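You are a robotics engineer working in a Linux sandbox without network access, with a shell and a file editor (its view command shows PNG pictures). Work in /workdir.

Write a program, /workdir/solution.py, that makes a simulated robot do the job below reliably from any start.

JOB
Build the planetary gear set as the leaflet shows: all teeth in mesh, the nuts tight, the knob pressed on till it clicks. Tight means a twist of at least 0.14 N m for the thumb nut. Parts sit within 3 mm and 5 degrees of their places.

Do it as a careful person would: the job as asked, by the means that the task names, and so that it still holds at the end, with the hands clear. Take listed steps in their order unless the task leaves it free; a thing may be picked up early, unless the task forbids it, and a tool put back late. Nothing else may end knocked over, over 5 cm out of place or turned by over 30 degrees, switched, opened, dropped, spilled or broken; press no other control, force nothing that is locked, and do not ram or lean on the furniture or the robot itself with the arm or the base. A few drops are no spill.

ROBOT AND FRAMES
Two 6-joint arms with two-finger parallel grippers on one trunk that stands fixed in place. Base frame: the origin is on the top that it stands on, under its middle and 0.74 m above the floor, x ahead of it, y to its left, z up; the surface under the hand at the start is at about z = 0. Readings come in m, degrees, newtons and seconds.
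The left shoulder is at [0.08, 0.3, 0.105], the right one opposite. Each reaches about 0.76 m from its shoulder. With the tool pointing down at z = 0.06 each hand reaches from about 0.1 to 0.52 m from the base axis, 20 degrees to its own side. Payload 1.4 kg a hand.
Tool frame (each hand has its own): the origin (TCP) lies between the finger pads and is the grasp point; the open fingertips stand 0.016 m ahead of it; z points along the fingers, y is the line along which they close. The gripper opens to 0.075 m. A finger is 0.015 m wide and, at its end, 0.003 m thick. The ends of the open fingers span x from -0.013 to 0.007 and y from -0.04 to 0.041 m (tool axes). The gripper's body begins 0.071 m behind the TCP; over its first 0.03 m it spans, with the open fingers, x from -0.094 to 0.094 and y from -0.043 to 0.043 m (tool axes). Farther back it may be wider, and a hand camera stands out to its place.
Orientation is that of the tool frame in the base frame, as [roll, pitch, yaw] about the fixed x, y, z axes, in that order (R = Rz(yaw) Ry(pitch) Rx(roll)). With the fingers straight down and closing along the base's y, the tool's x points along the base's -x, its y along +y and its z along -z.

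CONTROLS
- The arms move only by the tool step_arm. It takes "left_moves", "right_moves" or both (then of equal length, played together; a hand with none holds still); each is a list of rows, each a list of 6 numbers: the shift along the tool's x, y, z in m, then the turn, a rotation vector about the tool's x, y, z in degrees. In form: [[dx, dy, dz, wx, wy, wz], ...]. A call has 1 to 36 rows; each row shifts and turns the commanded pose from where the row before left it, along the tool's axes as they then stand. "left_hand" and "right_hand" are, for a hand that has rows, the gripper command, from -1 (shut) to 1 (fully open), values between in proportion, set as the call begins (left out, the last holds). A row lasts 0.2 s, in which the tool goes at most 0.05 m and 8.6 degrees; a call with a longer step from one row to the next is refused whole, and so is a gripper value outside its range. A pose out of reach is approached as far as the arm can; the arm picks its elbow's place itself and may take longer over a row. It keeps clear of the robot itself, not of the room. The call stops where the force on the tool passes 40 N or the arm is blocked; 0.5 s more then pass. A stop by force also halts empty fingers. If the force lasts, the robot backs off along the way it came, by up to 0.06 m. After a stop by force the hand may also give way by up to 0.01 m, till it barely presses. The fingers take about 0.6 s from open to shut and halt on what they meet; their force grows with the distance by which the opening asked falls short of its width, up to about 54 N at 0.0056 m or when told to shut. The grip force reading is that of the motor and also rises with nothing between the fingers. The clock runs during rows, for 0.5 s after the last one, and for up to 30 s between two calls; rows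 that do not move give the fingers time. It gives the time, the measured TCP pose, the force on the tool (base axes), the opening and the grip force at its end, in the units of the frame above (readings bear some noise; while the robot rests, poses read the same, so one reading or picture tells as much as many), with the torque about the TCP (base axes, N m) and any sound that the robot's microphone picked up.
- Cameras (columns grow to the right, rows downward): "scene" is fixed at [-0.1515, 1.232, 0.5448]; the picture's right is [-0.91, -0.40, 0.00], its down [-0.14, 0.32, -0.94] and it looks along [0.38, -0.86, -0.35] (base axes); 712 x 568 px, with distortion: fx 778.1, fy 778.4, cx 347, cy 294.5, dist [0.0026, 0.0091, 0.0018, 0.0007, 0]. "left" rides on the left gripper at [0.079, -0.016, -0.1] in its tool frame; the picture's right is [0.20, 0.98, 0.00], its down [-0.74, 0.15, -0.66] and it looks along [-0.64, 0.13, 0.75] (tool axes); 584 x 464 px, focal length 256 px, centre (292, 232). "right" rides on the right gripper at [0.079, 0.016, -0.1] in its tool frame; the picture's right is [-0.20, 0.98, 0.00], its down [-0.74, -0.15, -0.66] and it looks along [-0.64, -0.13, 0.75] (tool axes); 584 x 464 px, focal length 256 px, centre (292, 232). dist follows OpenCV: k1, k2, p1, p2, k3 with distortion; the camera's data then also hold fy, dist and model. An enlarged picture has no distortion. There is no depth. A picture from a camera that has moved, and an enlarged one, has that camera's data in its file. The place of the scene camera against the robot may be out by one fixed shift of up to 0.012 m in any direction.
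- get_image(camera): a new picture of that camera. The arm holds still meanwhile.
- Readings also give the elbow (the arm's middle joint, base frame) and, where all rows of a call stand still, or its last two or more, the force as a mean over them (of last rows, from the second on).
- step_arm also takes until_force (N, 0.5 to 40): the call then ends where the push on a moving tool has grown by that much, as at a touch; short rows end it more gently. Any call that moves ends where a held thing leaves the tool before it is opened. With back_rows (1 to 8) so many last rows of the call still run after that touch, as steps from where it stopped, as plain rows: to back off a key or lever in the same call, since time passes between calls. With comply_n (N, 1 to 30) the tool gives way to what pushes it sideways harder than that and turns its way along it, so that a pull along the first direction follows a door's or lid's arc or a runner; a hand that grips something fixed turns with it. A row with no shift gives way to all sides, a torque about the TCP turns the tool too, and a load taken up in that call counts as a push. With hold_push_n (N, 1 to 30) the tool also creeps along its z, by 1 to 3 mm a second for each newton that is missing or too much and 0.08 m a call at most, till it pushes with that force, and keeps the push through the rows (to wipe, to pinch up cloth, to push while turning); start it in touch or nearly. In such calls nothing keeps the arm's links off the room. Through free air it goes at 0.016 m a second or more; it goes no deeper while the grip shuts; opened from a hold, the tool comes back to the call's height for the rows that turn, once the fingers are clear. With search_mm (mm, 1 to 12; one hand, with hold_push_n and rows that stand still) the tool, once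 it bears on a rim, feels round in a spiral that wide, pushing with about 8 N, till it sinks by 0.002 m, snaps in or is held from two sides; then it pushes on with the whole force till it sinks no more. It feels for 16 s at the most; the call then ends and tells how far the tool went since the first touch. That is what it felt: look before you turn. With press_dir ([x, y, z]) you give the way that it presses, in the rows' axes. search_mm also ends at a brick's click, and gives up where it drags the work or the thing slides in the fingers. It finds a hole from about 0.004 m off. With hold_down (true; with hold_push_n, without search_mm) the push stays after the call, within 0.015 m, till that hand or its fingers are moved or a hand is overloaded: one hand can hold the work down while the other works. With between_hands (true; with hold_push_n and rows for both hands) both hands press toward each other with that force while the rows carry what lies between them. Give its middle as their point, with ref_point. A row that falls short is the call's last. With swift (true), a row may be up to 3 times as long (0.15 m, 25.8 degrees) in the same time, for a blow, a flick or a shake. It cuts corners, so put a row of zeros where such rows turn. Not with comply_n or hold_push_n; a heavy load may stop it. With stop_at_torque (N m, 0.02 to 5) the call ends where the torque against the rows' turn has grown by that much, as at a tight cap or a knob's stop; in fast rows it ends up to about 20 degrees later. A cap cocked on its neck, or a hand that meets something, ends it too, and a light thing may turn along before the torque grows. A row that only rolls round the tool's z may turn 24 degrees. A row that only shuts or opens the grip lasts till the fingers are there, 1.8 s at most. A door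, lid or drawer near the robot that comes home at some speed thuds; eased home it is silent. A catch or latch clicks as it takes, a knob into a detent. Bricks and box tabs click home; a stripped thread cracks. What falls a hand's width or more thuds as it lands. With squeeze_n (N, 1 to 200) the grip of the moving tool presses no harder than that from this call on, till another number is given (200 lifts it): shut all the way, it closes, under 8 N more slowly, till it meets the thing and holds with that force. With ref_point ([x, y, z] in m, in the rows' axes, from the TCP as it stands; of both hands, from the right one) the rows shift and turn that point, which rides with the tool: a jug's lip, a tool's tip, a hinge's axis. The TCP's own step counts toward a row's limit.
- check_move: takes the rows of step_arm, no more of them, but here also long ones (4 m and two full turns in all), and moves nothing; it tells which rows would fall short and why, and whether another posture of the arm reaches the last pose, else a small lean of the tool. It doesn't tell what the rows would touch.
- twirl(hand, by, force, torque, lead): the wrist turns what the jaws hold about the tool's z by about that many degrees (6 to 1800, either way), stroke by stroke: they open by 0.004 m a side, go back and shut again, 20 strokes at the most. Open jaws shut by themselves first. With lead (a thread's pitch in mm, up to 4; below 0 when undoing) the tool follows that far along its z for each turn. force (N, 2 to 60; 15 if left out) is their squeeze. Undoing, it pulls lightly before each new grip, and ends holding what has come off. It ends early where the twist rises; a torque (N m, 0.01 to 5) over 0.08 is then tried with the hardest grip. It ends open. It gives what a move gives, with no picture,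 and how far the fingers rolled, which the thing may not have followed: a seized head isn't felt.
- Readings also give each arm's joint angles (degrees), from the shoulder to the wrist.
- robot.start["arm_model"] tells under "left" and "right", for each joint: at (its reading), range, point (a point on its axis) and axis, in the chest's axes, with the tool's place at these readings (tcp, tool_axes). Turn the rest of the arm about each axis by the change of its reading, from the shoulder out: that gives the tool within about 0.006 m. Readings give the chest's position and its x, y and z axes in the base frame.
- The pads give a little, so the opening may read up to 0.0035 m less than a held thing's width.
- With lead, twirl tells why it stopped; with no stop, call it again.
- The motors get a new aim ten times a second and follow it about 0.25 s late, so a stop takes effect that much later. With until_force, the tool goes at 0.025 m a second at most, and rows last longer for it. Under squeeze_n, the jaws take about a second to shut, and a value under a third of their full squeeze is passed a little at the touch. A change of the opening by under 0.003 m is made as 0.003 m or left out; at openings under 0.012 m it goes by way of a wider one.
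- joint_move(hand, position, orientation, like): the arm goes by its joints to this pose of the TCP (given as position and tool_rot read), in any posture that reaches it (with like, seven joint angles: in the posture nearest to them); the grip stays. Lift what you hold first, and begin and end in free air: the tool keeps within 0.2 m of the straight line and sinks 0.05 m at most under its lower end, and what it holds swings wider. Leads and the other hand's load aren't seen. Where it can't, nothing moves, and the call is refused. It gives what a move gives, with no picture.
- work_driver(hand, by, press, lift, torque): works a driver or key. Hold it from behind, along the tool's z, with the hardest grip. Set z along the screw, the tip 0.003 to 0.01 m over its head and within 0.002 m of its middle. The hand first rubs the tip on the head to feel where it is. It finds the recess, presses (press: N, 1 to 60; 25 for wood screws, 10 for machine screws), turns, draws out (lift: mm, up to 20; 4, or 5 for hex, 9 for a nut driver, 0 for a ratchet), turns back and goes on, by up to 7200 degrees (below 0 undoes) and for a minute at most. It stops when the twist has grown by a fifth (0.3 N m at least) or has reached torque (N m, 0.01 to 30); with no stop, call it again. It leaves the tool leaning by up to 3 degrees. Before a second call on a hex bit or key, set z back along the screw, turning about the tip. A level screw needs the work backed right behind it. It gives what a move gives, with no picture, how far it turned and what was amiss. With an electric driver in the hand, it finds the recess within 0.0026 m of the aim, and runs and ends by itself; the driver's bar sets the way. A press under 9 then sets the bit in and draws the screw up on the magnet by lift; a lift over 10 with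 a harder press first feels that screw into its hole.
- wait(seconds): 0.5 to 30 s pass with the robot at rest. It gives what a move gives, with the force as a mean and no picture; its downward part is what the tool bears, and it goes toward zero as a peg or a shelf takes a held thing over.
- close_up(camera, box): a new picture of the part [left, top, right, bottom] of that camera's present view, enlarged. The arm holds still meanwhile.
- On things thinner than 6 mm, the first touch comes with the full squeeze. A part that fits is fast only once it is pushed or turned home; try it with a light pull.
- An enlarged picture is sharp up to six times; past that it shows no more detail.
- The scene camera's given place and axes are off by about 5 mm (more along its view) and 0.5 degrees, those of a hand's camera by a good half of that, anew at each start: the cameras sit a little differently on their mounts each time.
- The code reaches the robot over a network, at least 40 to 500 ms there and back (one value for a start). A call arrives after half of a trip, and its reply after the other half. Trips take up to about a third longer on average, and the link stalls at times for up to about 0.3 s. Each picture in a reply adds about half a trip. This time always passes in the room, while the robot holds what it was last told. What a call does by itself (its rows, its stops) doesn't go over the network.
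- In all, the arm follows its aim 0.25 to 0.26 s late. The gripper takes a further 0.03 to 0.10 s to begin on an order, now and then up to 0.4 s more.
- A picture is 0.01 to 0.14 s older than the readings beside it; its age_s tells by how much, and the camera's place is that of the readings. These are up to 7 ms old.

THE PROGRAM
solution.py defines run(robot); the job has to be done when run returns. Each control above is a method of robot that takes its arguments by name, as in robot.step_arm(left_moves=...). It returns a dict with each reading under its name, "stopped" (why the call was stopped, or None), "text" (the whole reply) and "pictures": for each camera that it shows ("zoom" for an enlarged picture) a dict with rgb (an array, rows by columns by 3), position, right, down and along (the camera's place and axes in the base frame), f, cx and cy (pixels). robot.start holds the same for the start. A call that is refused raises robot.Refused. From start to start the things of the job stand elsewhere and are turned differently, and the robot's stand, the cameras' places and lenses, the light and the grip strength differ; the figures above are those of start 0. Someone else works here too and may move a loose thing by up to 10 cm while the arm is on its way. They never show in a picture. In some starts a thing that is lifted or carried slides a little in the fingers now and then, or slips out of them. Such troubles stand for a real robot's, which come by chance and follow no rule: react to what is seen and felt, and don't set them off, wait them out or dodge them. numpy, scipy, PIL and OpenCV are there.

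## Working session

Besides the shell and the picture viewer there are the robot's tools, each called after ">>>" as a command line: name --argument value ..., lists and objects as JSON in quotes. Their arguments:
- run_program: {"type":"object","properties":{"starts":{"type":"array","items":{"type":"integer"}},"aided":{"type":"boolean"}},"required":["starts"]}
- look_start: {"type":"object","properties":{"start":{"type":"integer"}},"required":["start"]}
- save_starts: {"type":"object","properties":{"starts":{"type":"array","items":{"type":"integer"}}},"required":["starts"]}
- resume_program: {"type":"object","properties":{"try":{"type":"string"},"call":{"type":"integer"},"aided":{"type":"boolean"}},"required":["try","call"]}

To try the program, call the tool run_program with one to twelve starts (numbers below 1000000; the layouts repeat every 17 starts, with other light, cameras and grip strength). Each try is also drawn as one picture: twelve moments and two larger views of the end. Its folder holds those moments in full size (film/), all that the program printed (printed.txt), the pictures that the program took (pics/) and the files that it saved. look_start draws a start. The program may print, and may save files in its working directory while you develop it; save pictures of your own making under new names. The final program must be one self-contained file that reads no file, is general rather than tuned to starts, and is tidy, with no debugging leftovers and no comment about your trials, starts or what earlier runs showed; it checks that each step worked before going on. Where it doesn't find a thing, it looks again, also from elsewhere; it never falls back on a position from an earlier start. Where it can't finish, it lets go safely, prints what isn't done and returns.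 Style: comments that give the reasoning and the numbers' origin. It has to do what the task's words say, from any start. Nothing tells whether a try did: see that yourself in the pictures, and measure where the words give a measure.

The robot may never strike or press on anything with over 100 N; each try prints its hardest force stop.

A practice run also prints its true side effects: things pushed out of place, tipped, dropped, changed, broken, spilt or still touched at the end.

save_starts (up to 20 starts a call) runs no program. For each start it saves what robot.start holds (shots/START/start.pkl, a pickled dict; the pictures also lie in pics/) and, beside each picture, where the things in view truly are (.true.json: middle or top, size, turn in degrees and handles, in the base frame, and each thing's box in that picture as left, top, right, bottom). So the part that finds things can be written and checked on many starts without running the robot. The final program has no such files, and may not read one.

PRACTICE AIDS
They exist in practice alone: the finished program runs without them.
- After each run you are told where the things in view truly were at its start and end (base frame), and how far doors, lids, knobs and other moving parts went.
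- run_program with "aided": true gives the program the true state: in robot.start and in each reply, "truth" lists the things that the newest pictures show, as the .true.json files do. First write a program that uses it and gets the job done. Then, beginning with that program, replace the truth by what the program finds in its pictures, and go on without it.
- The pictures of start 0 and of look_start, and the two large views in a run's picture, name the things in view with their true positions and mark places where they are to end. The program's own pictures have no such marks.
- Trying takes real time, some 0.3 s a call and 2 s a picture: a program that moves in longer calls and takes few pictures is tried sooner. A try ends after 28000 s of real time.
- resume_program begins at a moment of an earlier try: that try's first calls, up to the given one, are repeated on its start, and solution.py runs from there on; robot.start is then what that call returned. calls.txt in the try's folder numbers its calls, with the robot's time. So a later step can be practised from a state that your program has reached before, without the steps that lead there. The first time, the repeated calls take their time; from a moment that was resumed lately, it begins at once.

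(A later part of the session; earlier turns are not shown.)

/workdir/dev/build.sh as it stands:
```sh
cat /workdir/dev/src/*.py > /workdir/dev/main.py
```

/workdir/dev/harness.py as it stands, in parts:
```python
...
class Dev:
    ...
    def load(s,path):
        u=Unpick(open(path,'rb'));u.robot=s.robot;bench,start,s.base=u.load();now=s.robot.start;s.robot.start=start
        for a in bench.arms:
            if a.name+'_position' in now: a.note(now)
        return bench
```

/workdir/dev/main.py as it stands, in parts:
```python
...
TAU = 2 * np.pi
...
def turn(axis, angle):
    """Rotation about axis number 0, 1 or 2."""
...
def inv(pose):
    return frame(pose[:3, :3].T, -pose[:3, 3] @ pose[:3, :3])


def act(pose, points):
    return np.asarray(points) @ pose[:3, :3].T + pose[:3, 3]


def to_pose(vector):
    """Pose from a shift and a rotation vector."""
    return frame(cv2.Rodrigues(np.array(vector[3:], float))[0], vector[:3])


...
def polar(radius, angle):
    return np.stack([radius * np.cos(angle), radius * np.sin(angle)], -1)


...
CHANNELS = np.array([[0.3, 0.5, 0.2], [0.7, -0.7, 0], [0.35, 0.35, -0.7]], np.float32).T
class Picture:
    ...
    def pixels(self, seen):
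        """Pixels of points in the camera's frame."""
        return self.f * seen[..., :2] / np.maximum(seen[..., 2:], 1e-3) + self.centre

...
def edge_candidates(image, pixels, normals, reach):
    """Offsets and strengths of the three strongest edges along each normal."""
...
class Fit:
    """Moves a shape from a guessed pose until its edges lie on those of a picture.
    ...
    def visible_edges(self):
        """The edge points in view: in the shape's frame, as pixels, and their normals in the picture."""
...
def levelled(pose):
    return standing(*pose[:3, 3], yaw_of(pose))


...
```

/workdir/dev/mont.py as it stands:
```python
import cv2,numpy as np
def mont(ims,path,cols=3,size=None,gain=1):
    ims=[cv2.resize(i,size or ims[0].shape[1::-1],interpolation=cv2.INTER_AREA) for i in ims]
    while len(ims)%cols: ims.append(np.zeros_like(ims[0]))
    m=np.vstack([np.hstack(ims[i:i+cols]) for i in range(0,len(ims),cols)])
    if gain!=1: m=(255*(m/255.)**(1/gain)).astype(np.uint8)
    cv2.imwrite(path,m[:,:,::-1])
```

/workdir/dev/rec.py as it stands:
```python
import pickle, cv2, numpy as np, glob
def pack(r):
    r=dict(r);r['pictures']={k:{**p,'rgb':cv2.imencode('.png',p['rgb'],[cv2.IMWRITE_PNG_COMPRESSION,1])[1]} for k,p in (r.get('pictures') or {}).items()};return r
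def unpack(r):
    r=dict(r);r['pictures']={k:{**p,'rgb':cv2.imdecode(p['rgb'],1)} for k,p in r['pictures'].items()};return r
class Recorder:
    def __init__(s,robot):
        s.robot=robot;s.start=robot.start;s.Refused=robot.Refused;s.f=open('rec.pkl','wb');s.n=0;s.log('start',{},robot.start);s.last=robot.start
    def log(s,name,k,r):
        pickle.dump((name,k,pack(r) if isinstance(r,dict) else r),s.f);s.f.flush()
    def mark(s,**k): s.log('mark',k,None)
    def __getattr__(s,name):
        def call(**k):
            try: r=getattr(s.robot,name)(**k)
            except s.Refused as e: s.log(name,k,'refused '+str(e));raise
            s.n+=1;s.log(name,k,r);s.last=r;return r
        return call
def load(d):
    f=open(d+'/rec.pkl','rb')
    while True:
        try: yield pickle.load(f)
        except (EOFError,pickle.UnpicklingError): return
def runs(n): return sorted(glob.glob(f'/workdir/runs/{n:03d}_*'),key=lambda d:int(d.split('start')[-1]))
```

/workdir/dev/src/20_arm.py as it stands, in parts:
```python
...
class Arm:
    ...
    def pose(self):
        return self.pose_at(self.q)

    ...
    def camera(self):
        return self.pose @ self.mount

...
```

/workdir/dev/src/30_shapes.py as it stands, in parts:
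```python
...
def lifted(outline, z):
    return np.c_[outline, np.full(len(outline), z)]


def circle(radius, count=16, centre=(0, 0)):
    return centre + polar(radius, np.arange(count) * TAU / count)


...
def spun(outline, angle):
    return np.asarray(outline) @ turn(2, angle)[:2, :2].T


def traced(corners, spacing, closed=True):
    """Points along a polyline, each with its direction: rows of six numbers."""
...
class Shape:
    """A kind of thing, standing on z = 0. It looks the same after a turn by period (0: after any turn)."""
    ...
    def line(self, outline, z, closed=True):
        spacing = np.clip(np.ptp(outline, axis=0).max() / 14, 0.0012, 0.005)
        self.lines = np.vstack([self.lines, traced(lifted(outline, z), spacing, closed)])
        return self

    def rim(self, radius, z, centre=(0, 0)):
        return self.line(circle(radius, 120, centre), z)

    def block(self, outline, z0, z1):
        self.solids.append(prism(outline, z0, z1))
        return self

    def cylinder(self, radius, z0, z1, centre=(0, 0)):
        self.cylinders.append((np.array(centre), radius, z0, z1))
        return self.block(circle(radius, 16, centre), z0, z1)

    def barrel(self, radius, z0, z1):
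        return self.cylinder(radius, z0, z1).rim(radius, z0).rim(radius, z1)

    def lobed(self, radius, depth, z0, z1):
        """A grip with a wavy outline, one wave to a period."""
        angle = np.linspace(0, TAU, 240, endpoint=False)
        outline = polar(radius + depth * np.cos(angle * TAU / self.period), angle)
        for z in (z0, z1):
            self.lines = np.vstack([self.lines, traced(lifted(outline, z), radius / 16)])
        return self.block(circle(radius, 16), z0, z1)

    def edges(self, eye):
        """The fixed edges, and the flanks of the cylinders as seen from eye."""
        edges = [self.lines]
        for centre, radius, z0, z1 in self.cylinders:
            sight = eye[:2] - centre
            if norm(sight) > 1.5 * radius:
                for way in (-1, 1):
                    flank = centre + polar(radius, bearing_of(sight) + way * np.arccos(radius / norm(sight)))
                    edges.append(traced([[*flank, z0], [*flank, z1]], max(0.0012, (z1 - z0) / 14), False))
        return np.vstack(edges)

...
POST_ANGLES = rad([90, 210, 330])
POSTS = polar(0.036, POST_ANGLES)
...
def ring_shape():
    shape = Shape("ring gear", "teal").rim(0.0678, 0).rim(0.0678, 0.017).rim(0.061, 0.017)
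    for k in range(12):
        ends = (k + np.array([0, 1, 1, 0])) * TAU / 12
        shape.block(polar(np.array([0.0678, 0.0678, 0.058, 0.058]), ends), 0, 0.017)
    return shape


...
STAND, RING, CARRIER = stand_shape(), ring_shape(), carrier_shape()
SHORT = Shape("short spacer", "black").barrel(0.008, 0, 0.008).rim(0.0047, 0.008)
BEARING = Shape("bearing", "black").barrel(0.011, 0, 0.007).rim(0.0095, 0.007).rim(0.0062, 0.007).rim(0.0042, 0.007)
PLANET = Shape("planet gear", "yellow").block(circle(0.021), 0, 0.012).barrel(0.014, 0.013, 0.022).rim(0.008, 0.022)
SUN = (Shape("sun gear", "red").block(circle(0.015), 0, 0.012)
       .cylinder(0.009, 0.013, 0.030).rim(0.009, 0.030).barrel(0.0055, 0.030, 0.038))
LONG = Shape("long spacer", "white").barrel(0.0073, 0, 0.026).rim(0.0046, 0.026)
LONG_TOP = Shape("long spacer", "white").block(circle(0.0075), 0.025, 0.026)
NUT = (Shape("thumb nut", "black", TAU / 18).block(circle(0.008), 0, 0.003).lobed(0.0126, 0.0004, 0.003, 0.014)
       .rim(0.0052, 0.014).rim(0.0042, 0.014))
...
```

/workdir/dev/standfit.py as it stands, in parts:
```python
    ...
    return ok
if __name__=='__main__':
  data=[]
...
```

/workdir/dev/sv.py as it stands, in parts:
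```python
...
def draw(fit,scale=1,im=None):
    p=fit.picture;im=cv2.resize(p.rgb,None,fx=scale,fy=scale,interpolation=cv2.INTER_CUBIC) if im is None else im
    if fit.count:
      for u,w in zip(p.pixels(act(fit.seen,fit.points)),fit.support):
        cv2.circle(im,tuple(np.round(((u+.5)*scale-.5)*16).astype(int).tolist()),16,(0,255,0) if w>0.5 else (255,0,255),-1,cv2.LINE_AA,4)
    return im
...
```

View /workdir/dev/a.png

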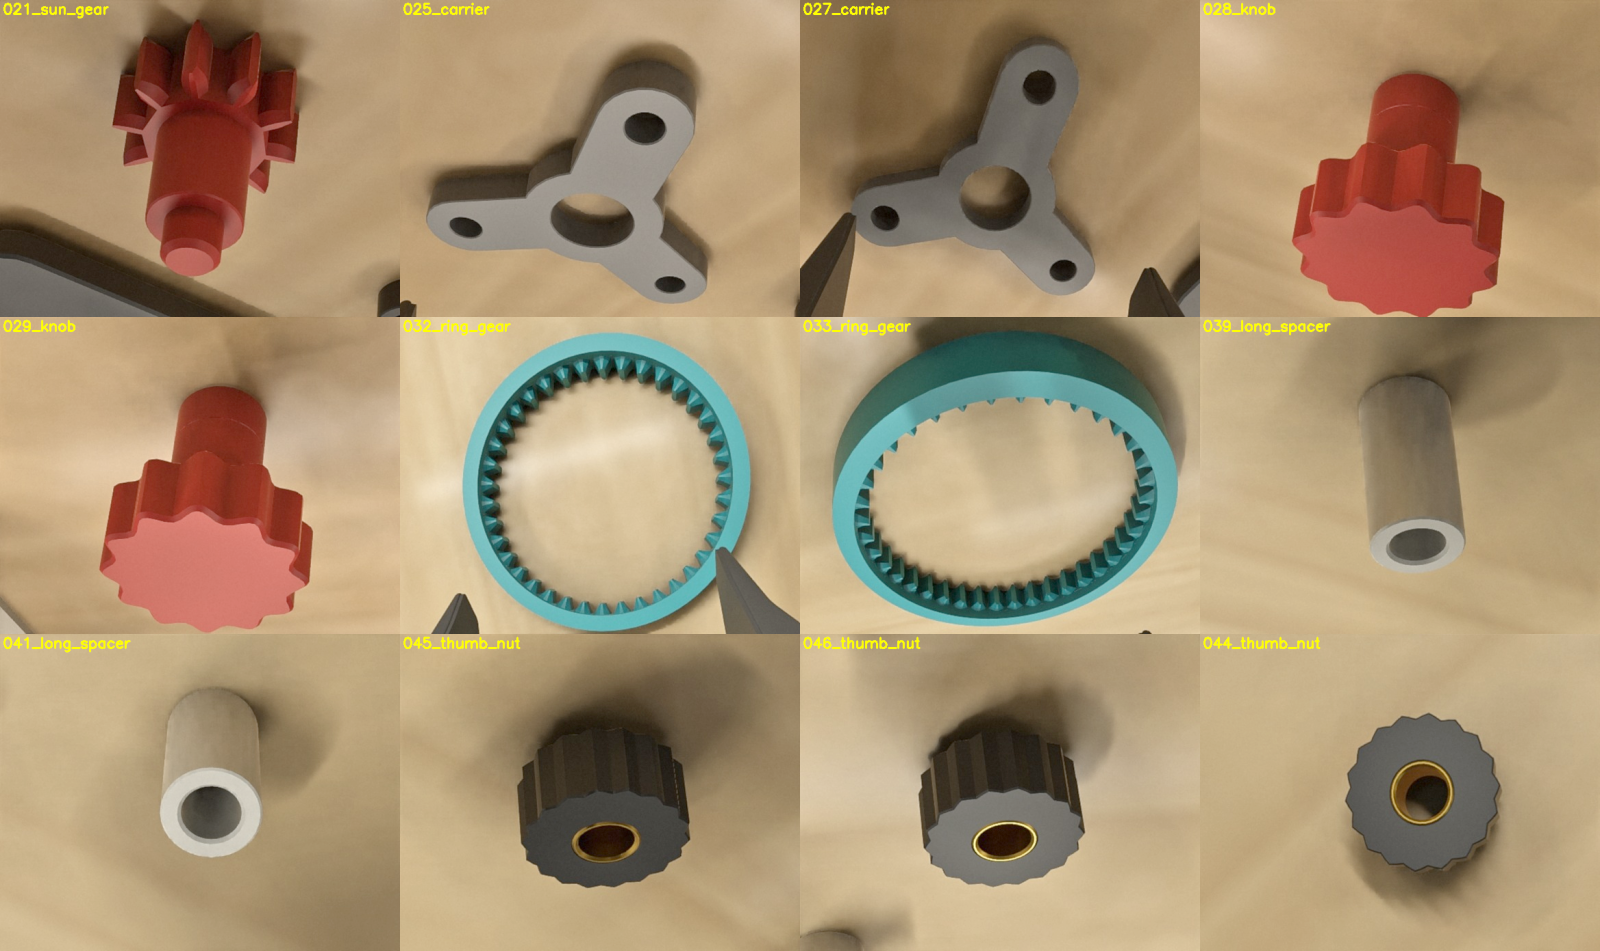

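```bash
cd /workdir/dev; python3 - <<'E'
p='src/30_shapes.py';s=open(p).read()
s=s.replace('''    def edges(self, eye):''','''    def teeth(self, radii, halves, z0, z1, roof):
        """One tooth to a period, of these half widths at these radii (root first). Both its ends are roof-shaped."""
        side = np.c_[radii, halves]
        outline = np.vstack([side, side[::-1] * (1, -1)])
        for angle in np.arange(0, TAU - 0.01, self.period):
            corners = spun(outline, angle)
            self.block(corners, z0 + roof, z1 - roof)
            ways = [lifted(corners, z0 + roof), lifted(corners, z1 - roof)]
            ways += [[(*tip, z0 + roof), (*tip, z1 - roof)] for tip in corners[len(side) - 1:len(side) + 1]]
            self.lines = np.vstack([self.lines] + [traced(way, 0.0025, False) for way in ways])
        return self

    def edges(self, eye):''')
open(p,'w').write(s)
E
sh build.sh; cat > dims.py <<'E'
from sv import *
import sys
V=pickle.load(open('/workdir/runs/016_start0/views.pkl','rb'))
class Pic(Picture):
    tool=camera=None
    def __init__(s,v): s.__dict__.update(v);s.size=np.array(s.rgb.shape[1::-1])
def carrier(hub,bore,w,end,hole,ch):
    sh=Shape('carrier','grey',TAU/3).block(circle(hub-.0005),0,.008).rim(bore,.008)
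    x=np.sqrt(hub*hub-w*w);a=np.arcsin(w/hub)
    arm=np.vstack([[x,-w],(end-w,0)+polar(w,np.linspace(-TAU/4,TAU/4,13)),[x,w]])
    out=np.vstack([spun(np.vstack([arm,polar(hub,np.linspace(a,TAU/3-a,8)[1:-1])]),t) for t in POST_ANGLES])
    for t,p in zip(POST_ANGLES,POSTS): sh.block(spun(arm,t),0,.008).rim(hole,.008,p)
    return sh.line(out,ch).line(out,.008-ch)
def ring(ro,ri,tip,w0,w1,zt,roof,ch):
    sh=Shape('ring gear','teal',TAU/38).rim(ro,ch).rim(ro,.017-ch).rim(ri,.017)
    for k in range(16): sh.block(polar(np.array([ro,ro,ri+.001,ri+.001]),(k+np.array([0,1,1,0]))*TAU/16),0,.017)
    return sh.teeth([ri,tip],[w0,w1],0,zt,roof)
B={
'short spacer':(lambda r,b,c:Shape('','').barrel(r,c,.008-c).rim(b,.008),[8,4.7,.2]),
'bearing':(lambda r,a,b,c,ch:Shape('','').barrel(r,ch,.007-ch).rim(a,.007).rim(b,.007).rim(c,.007),[11,9.5,6.2,4.5,.2]),
'planet gear':(lambda r0,r1,r2,w0,w1,w2,zt,roof,hub,zh,top,b:Shape('','',TAU/14).teeth([r0,r1,r2],[w0,w1,w2],0,zt,roof).block(circle(r0),0,zt).cylinder(hub,zh,.0215).rim(hub,zh).rim(top,.022).rim(b,.022),[17.2,20.5,23.6,1.8,1.9,.5,13,2,14.3,13.5,14,8.2]),
'sun gear':(lambda r0,r1,r2,w0,w1,w2,zt,roof,hub,zh,st,zs,top:Shape('','',TAU/10).teeth([r0,r1,r2],[w0,w1,w2],0,zt,roof).block(circle(r0),0,zt).cylinder(hub,zt,zh).rim(hub,zh).cylinder(st,zh,zs).rim(st,zs).rim(top,.038),[11.2,14.5,17.6,1.6,1.9,.5,13,2,9,30,5.5,37,4.6]),
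'ring gear':(ring,[67.8,61,54.5,3,.8,13,2,.2]),
'long spacer':(lambda r,b,c:Shape('','').barrel(r,c,.026-c).rim(b,.026),[7.3,4.6,.2]),
'carrier':(carrier,[19,11,10.5,46.5,4.5,.2]),
'thumb nut':(lambda r,d,z0,z1,a,b:Shape('','',TAU/18).lobed(r,d,z0,z1).rim(a,.014).rim(b,.014),[12.6,.4,2,13.8,5.2,4.4]),
'knob':(lambda s,r,d,z0,z1:Shape('','',TAU/12).cylinder(s,0,z0).rim(s,0).lobed(r,d,z0,z1),[9.5,20.3,1.2,29,41.5]),
}
def refine(name,build,P,views):
    P=np.array(P)*1e-3;P0=P.copy();pics=[Pic(v) for v in views];poses=[p.pose for p in pics]
    for it in range(5):
        sh=build(*P);fits=[];M=[]
        for p,g in zip(pics,poses):
            g=levelled(g);g[2,3]=0;doubt=(.01,.01,.0007,.004,.004,.2 if sh.period else 1e-4)
            f=max([Fit(p,sh,g@turn(2,a),doubt,search=.008*(it==0)+.002) for a in (np.arange(0,sh.period,sh.period/(12 if name=='carrier' else 4)) if sh.period and it==0 else [0])],key=lambda f:f.quality)
            eye=inv(f.seen)[:3,3];E=sh.edges(eye);pts,u,nn=f.visible_edges();idx=[np.flatnonzero((E[:,:3]==x).all(1))[0] for x in pts]
            im=cv2.GaussianBlur(p.rgb.astype(np.float32),(0,0),.8)@CHANNELS;o,s=edge_candidates(im,u,nn,[8,6,5,4,3][it]);fits.append(f);M.append((idx,u+nn*o[:,:1],nn,s[:,0]>1.5,eye,E))
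        S=[build(*(P+1e-8*e)) for e in np.eye(len(P))]
        J=[np.array([(s.edges(m[4])[m[0],:3]-m[5][m[0],:3])/1e-8 for s in S]) for m in M]
        def res(x):
            R=[];n=len(P);pl=[]
            for f,m,j,v in zip(fits,M,J,x[n:].reshape(-1,6)):
                pts=m[5][m[0],:3]+np.tensordot(x[:n],j,1);T=f.seen@to_pose(v);W=f.picture.camera@T
                R.append((((f.picture.pixels(act(T,pts))-m[1])*m[2]).sum(1)/1.0)[m[3]]);R.append(np.r_[W[2,3]/.0005,W[:2,2]/.002]);pl.append(W[:2,3])
            return np.concatenate(R+[((np.array(pl)-np.mean(pl,0))/.0005).ravel(),(P+x[:n]-P0)/.002])
        r=least_squares(res,np.zeros(len(P)+6*len(fits)),loss='soft_l1',x_scale=.001,max_nfev=12);P=P+r.x[:len(P)];poses=[f.pose for f in fits]
    print(name,(P*1e3).round(2),'z',np.array([f.pose[2,3]*1e3 for f in fits]).round(1),'q',np.array([f.quality for f in fits]).round(2),'xy',np.std([f.pose[:2,3]*1e3 for f in fits],0).round(1))
    return fits
if __name__=='__main__':
    ims=[]
    for name in B:
        if len(sys.argv)>1 and not any(name.startswith(a) for a in sys.argv[1:]): continue
        fits=refine(name,*B[name],[v for v in V if v['shape']==name]);ims+=[draw(f,1) for f in fits[-3:]]
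    mont(ims,'a.png',3,gain=1.4)
E
time python3 dims.py plan sun ring
```

```text
planet gear [17.03 20.72 23.4   2.36  2.45  0.94 11.87  1.54 14.45 11.91 14.28  8.28] z [ 0.3  0.   1.4 -0.2 -0.3  0.2] q [0.72 0.71 0.72 0.66 0.69 0.68] xy [0.6 0.4]
sun gear [11.23 14.53 17.41  2.18  2.32  0.9  11.74  1.47  9.   29.67  5.5  36.72  4.32] z [-0.3 -0.1  0.5 -0.5 -0. ] q [0.84 0.85 0.83 0.85 0.79] xy [0.6 0.1]
ring gear [67.07 59.58 54.16  4.16  1.15 12.29  1.71  0.13] z [-1.  -0.7  2.1 -0.9 -0.4 -1.3] q [0.9  0.92 0.91 0.93 0.94 0.91] xy [0.4 0.9]
real	0m17.423s
user	0m21.137s
sys	0m0.981s
```

View /workdir/dev/a.png

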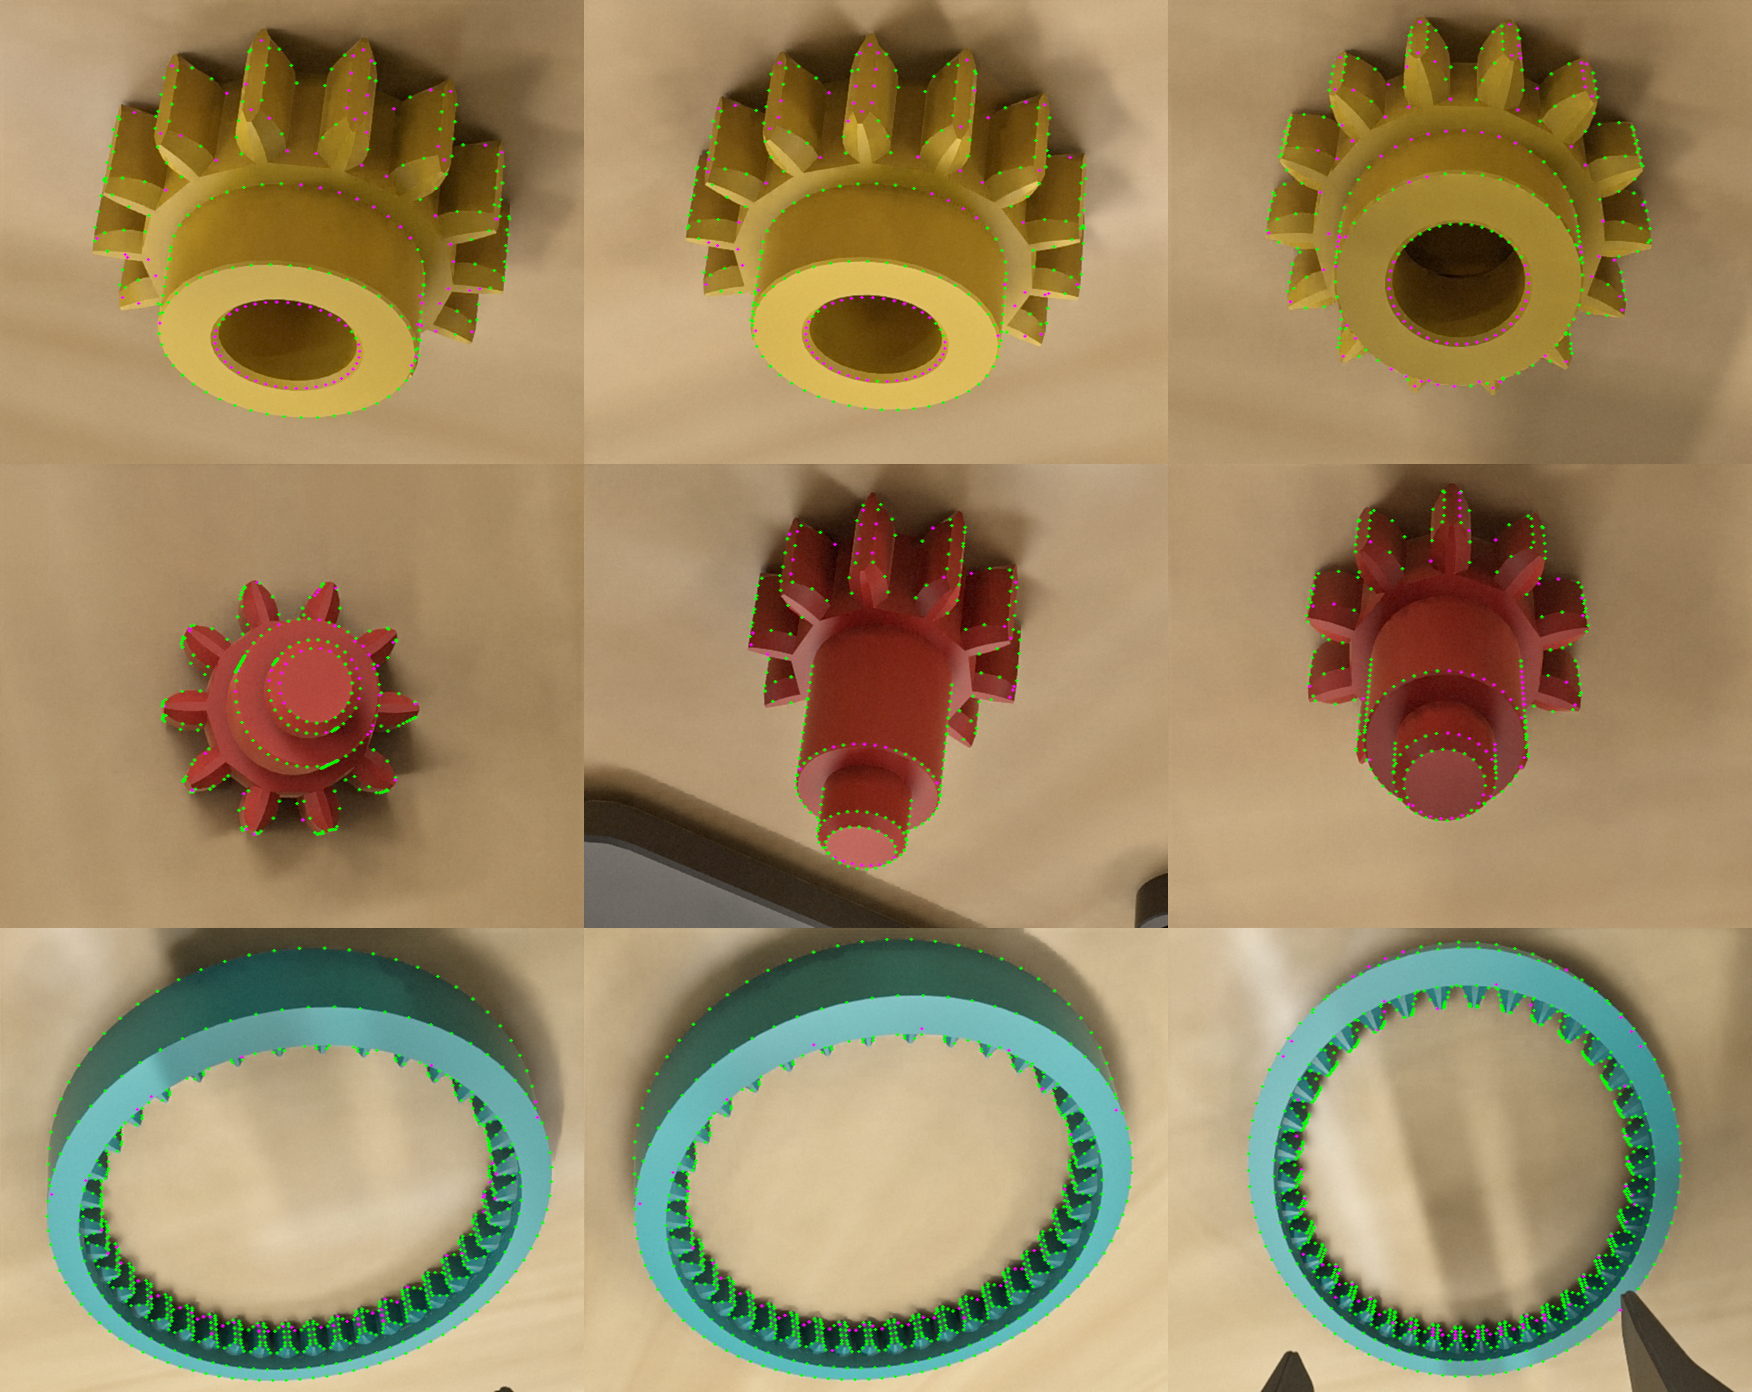

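```bash
cd /workdir/dev; sed -i 's/13.5,14,8.2\]/12,14.3,8.55]/' dims.py; python3 dims.py plan; time python3 dims.py short bear long carr thumb knob; python3 -c "
import cv2,numpy as np
a=cv2.imread('a.png');R=[a[i*464:(i+1)*464,584:] for i in range(6)]
cv2.imwrite('a.png',cv2.resize(np.vstack([np.hstack(R[i:i+2]) for i in (0,2,4)]),None,fx=.8,fy=.8,interpolation=cv2.INTER_AREA))"
```

```text
planet gear [17.3  20.34 23.32  2.02  2.58  0.92 13.02  2.07 14.36 12.1  14.35  7.66] z [ 0.2 -0.1  1.  -0.3 -0.4 -0. ] q [0.71 0.73 0.72 0.58 0.63 0.68] xy [0.5 0.5]
short spacer [7.96 4.84 0.1 ] z [-0.1 -0.3  0.6 -0.5 -0.5 -0.1] q [0.87 0.8  0.93 0.89 0.89 0.87] xy [0.9 0.4]Traceback (most recent call last):
  File "/workdir/dev/dims.py", line 53, in <module>
    fits=refine(name,*B[name],[v for v in V if v['shape']==name]);ims+=[draw(f,1) for f in fits[-3:]]
  File "/workdir/dev/dims.py", line 39, in refine
    J=[np.array([(s.edges(m[4])[m[0],:3]-m[5][m[0],:3])/1e-8 for s in S]) for m in M]
                  ~~~~~~~~~~~~~^^^^^^^^^
IndexError: index 198 is out of bounds for axis 0 with size 198

real	0m2.715s
user	0m3.714s
sys	0m0.316s
Traceback (most recent call last):
  File "<string>", line 4, in <module>
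    cv2.imwrite('a.png',cv2.resize(np.vstack([np.hstack(R[i:i+2]) for i in (0,2,4)]),None,fx=.8,fy=.8,interpolation=cv2.INTER_AREA))
                                              ~~~~~~~~~^^^^^^^^^^
ValueError: all the input array dimensions except for the concatenation axis must match exactly, but along dimension 0, the array at index 0 has size 464 and the array at index 1 has size 0
```

View /workdir/dev/a.png

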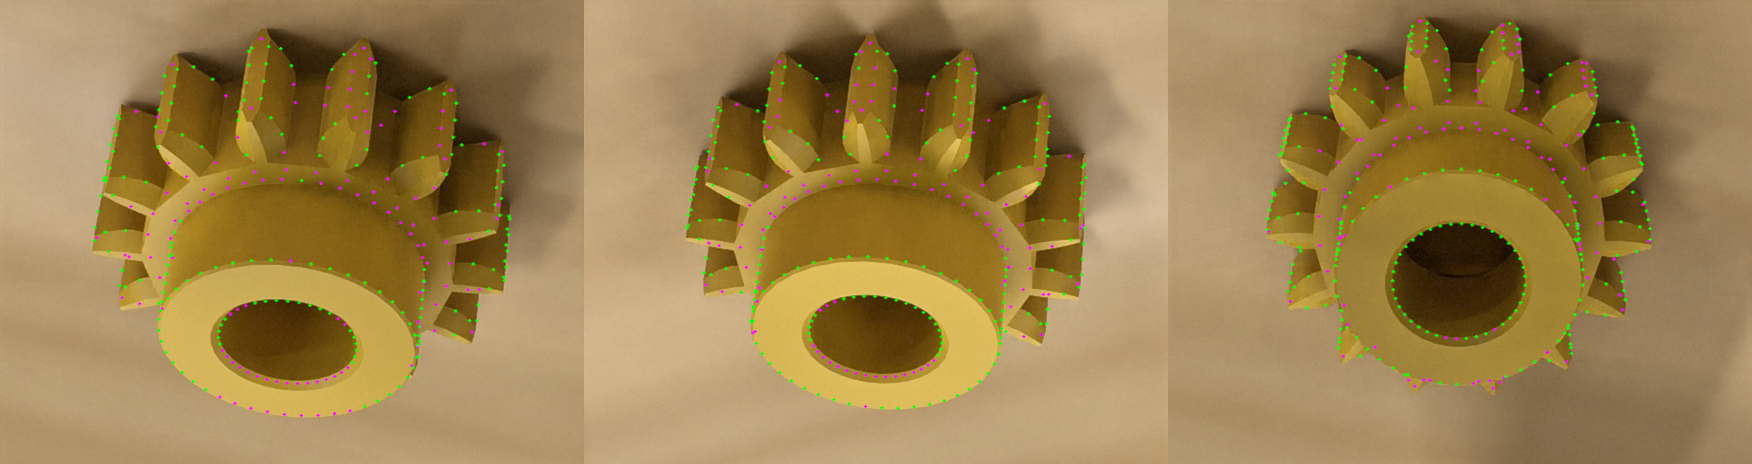

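```bash
cd /workdir/dev; python3 - <<'E'
s=open('dims.py').read()
s=s.replace("zh,top,b:Shape","zh,top,b,b2,zb:Shape").replace(".rim(top,.022).rim(b,.022),[17.2,20.5,23.6,1.8,1.9,.5,13,2,14.3,12,14.3,8.55]",".rim(top,.022).rim(b,.022).rim(b2,zb),[17.1,20.7,23.4,2.3,2.45,.9,11.9,1.5,14.45,11.95,14.2,8.7,7.7,21]")
s=s.replace("P=np.array(P)*1e-3;","P=np.array(P)*1e-3+np.random.rand(len(P))*1e-5;")
open('dims.py','w').write(s)
E
time python3 dims.py plan short bear long carr thumb knob; python3 -c "
import cv2,numpy as np
a=cv2.imread('a.png');R=[a[i*464:(i+1)*464,:1168] for i in range(1,7)]
cv2.imwrite('a.png',cv2.resize(np.vstack([np.hstack(R[i:i+2]) for i in (0,2,4)]),None,fx=.75,fy=.75,interpolation=cv2.INTER_AREA))"
```

```text
short spacer [7.97 4.85 0.1 ] z [-0.2 -0.3  0.5 -0.6 -0.5 -0.2] q [0.87 0.81 0.93 0.89 0.89 0.87] xy [0.9 0.4]
bearing [10.98  9.46  5.82  4.57 -0.08] z [-0.5 -0.6  0.3 -0.4 -0.7] q [0.9  0.84 0.92 0.93 0.85] xy [0.9 0.8]
planet gear [16.83 20.57 23.37  2.55  2.31  0.97 12.05  1.64 14.43 11.96 14.29  8.5   7.71 21.01] z [ 0.2 -0.1  1.  -0.3 -0.3  0. ] q [0.84 0.83 0.85 0.82 0.84 0.81] xy [0.6 0.4]
long spacer [ 7.28  4.32 -0.2 ] z [-0.8 -0.5  0.5 -0.8 -0.3 -0.7] q [0.87 0.93 0.88 0.78 0.91 0.89] xy [0.9 0.6]
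carrier [18.95 11.25 10.93 46.94  4.6  -0.01] z [1.3 1.3 1.5 1.1 1.7] q [0.97 0.93 0.93 0.95 0.93] xy [0.6 0.7]
thumb nut [12.57  0.38  2.76 13.64  5.    4.99] z [-0.4 -0.1  0.4  0.6  0.5 -0.1] q [0.68 0.82 0.87 0.75 0.81 0.76] xy [1.  0.8]
knob [10.05 20.72  1.41 28.9  41.43] z [0.  0.1] q [0.84 0.91] xy [0.  0.3]
real	0m20.162s
user	0m25.131s
sys	0m2.172s
```

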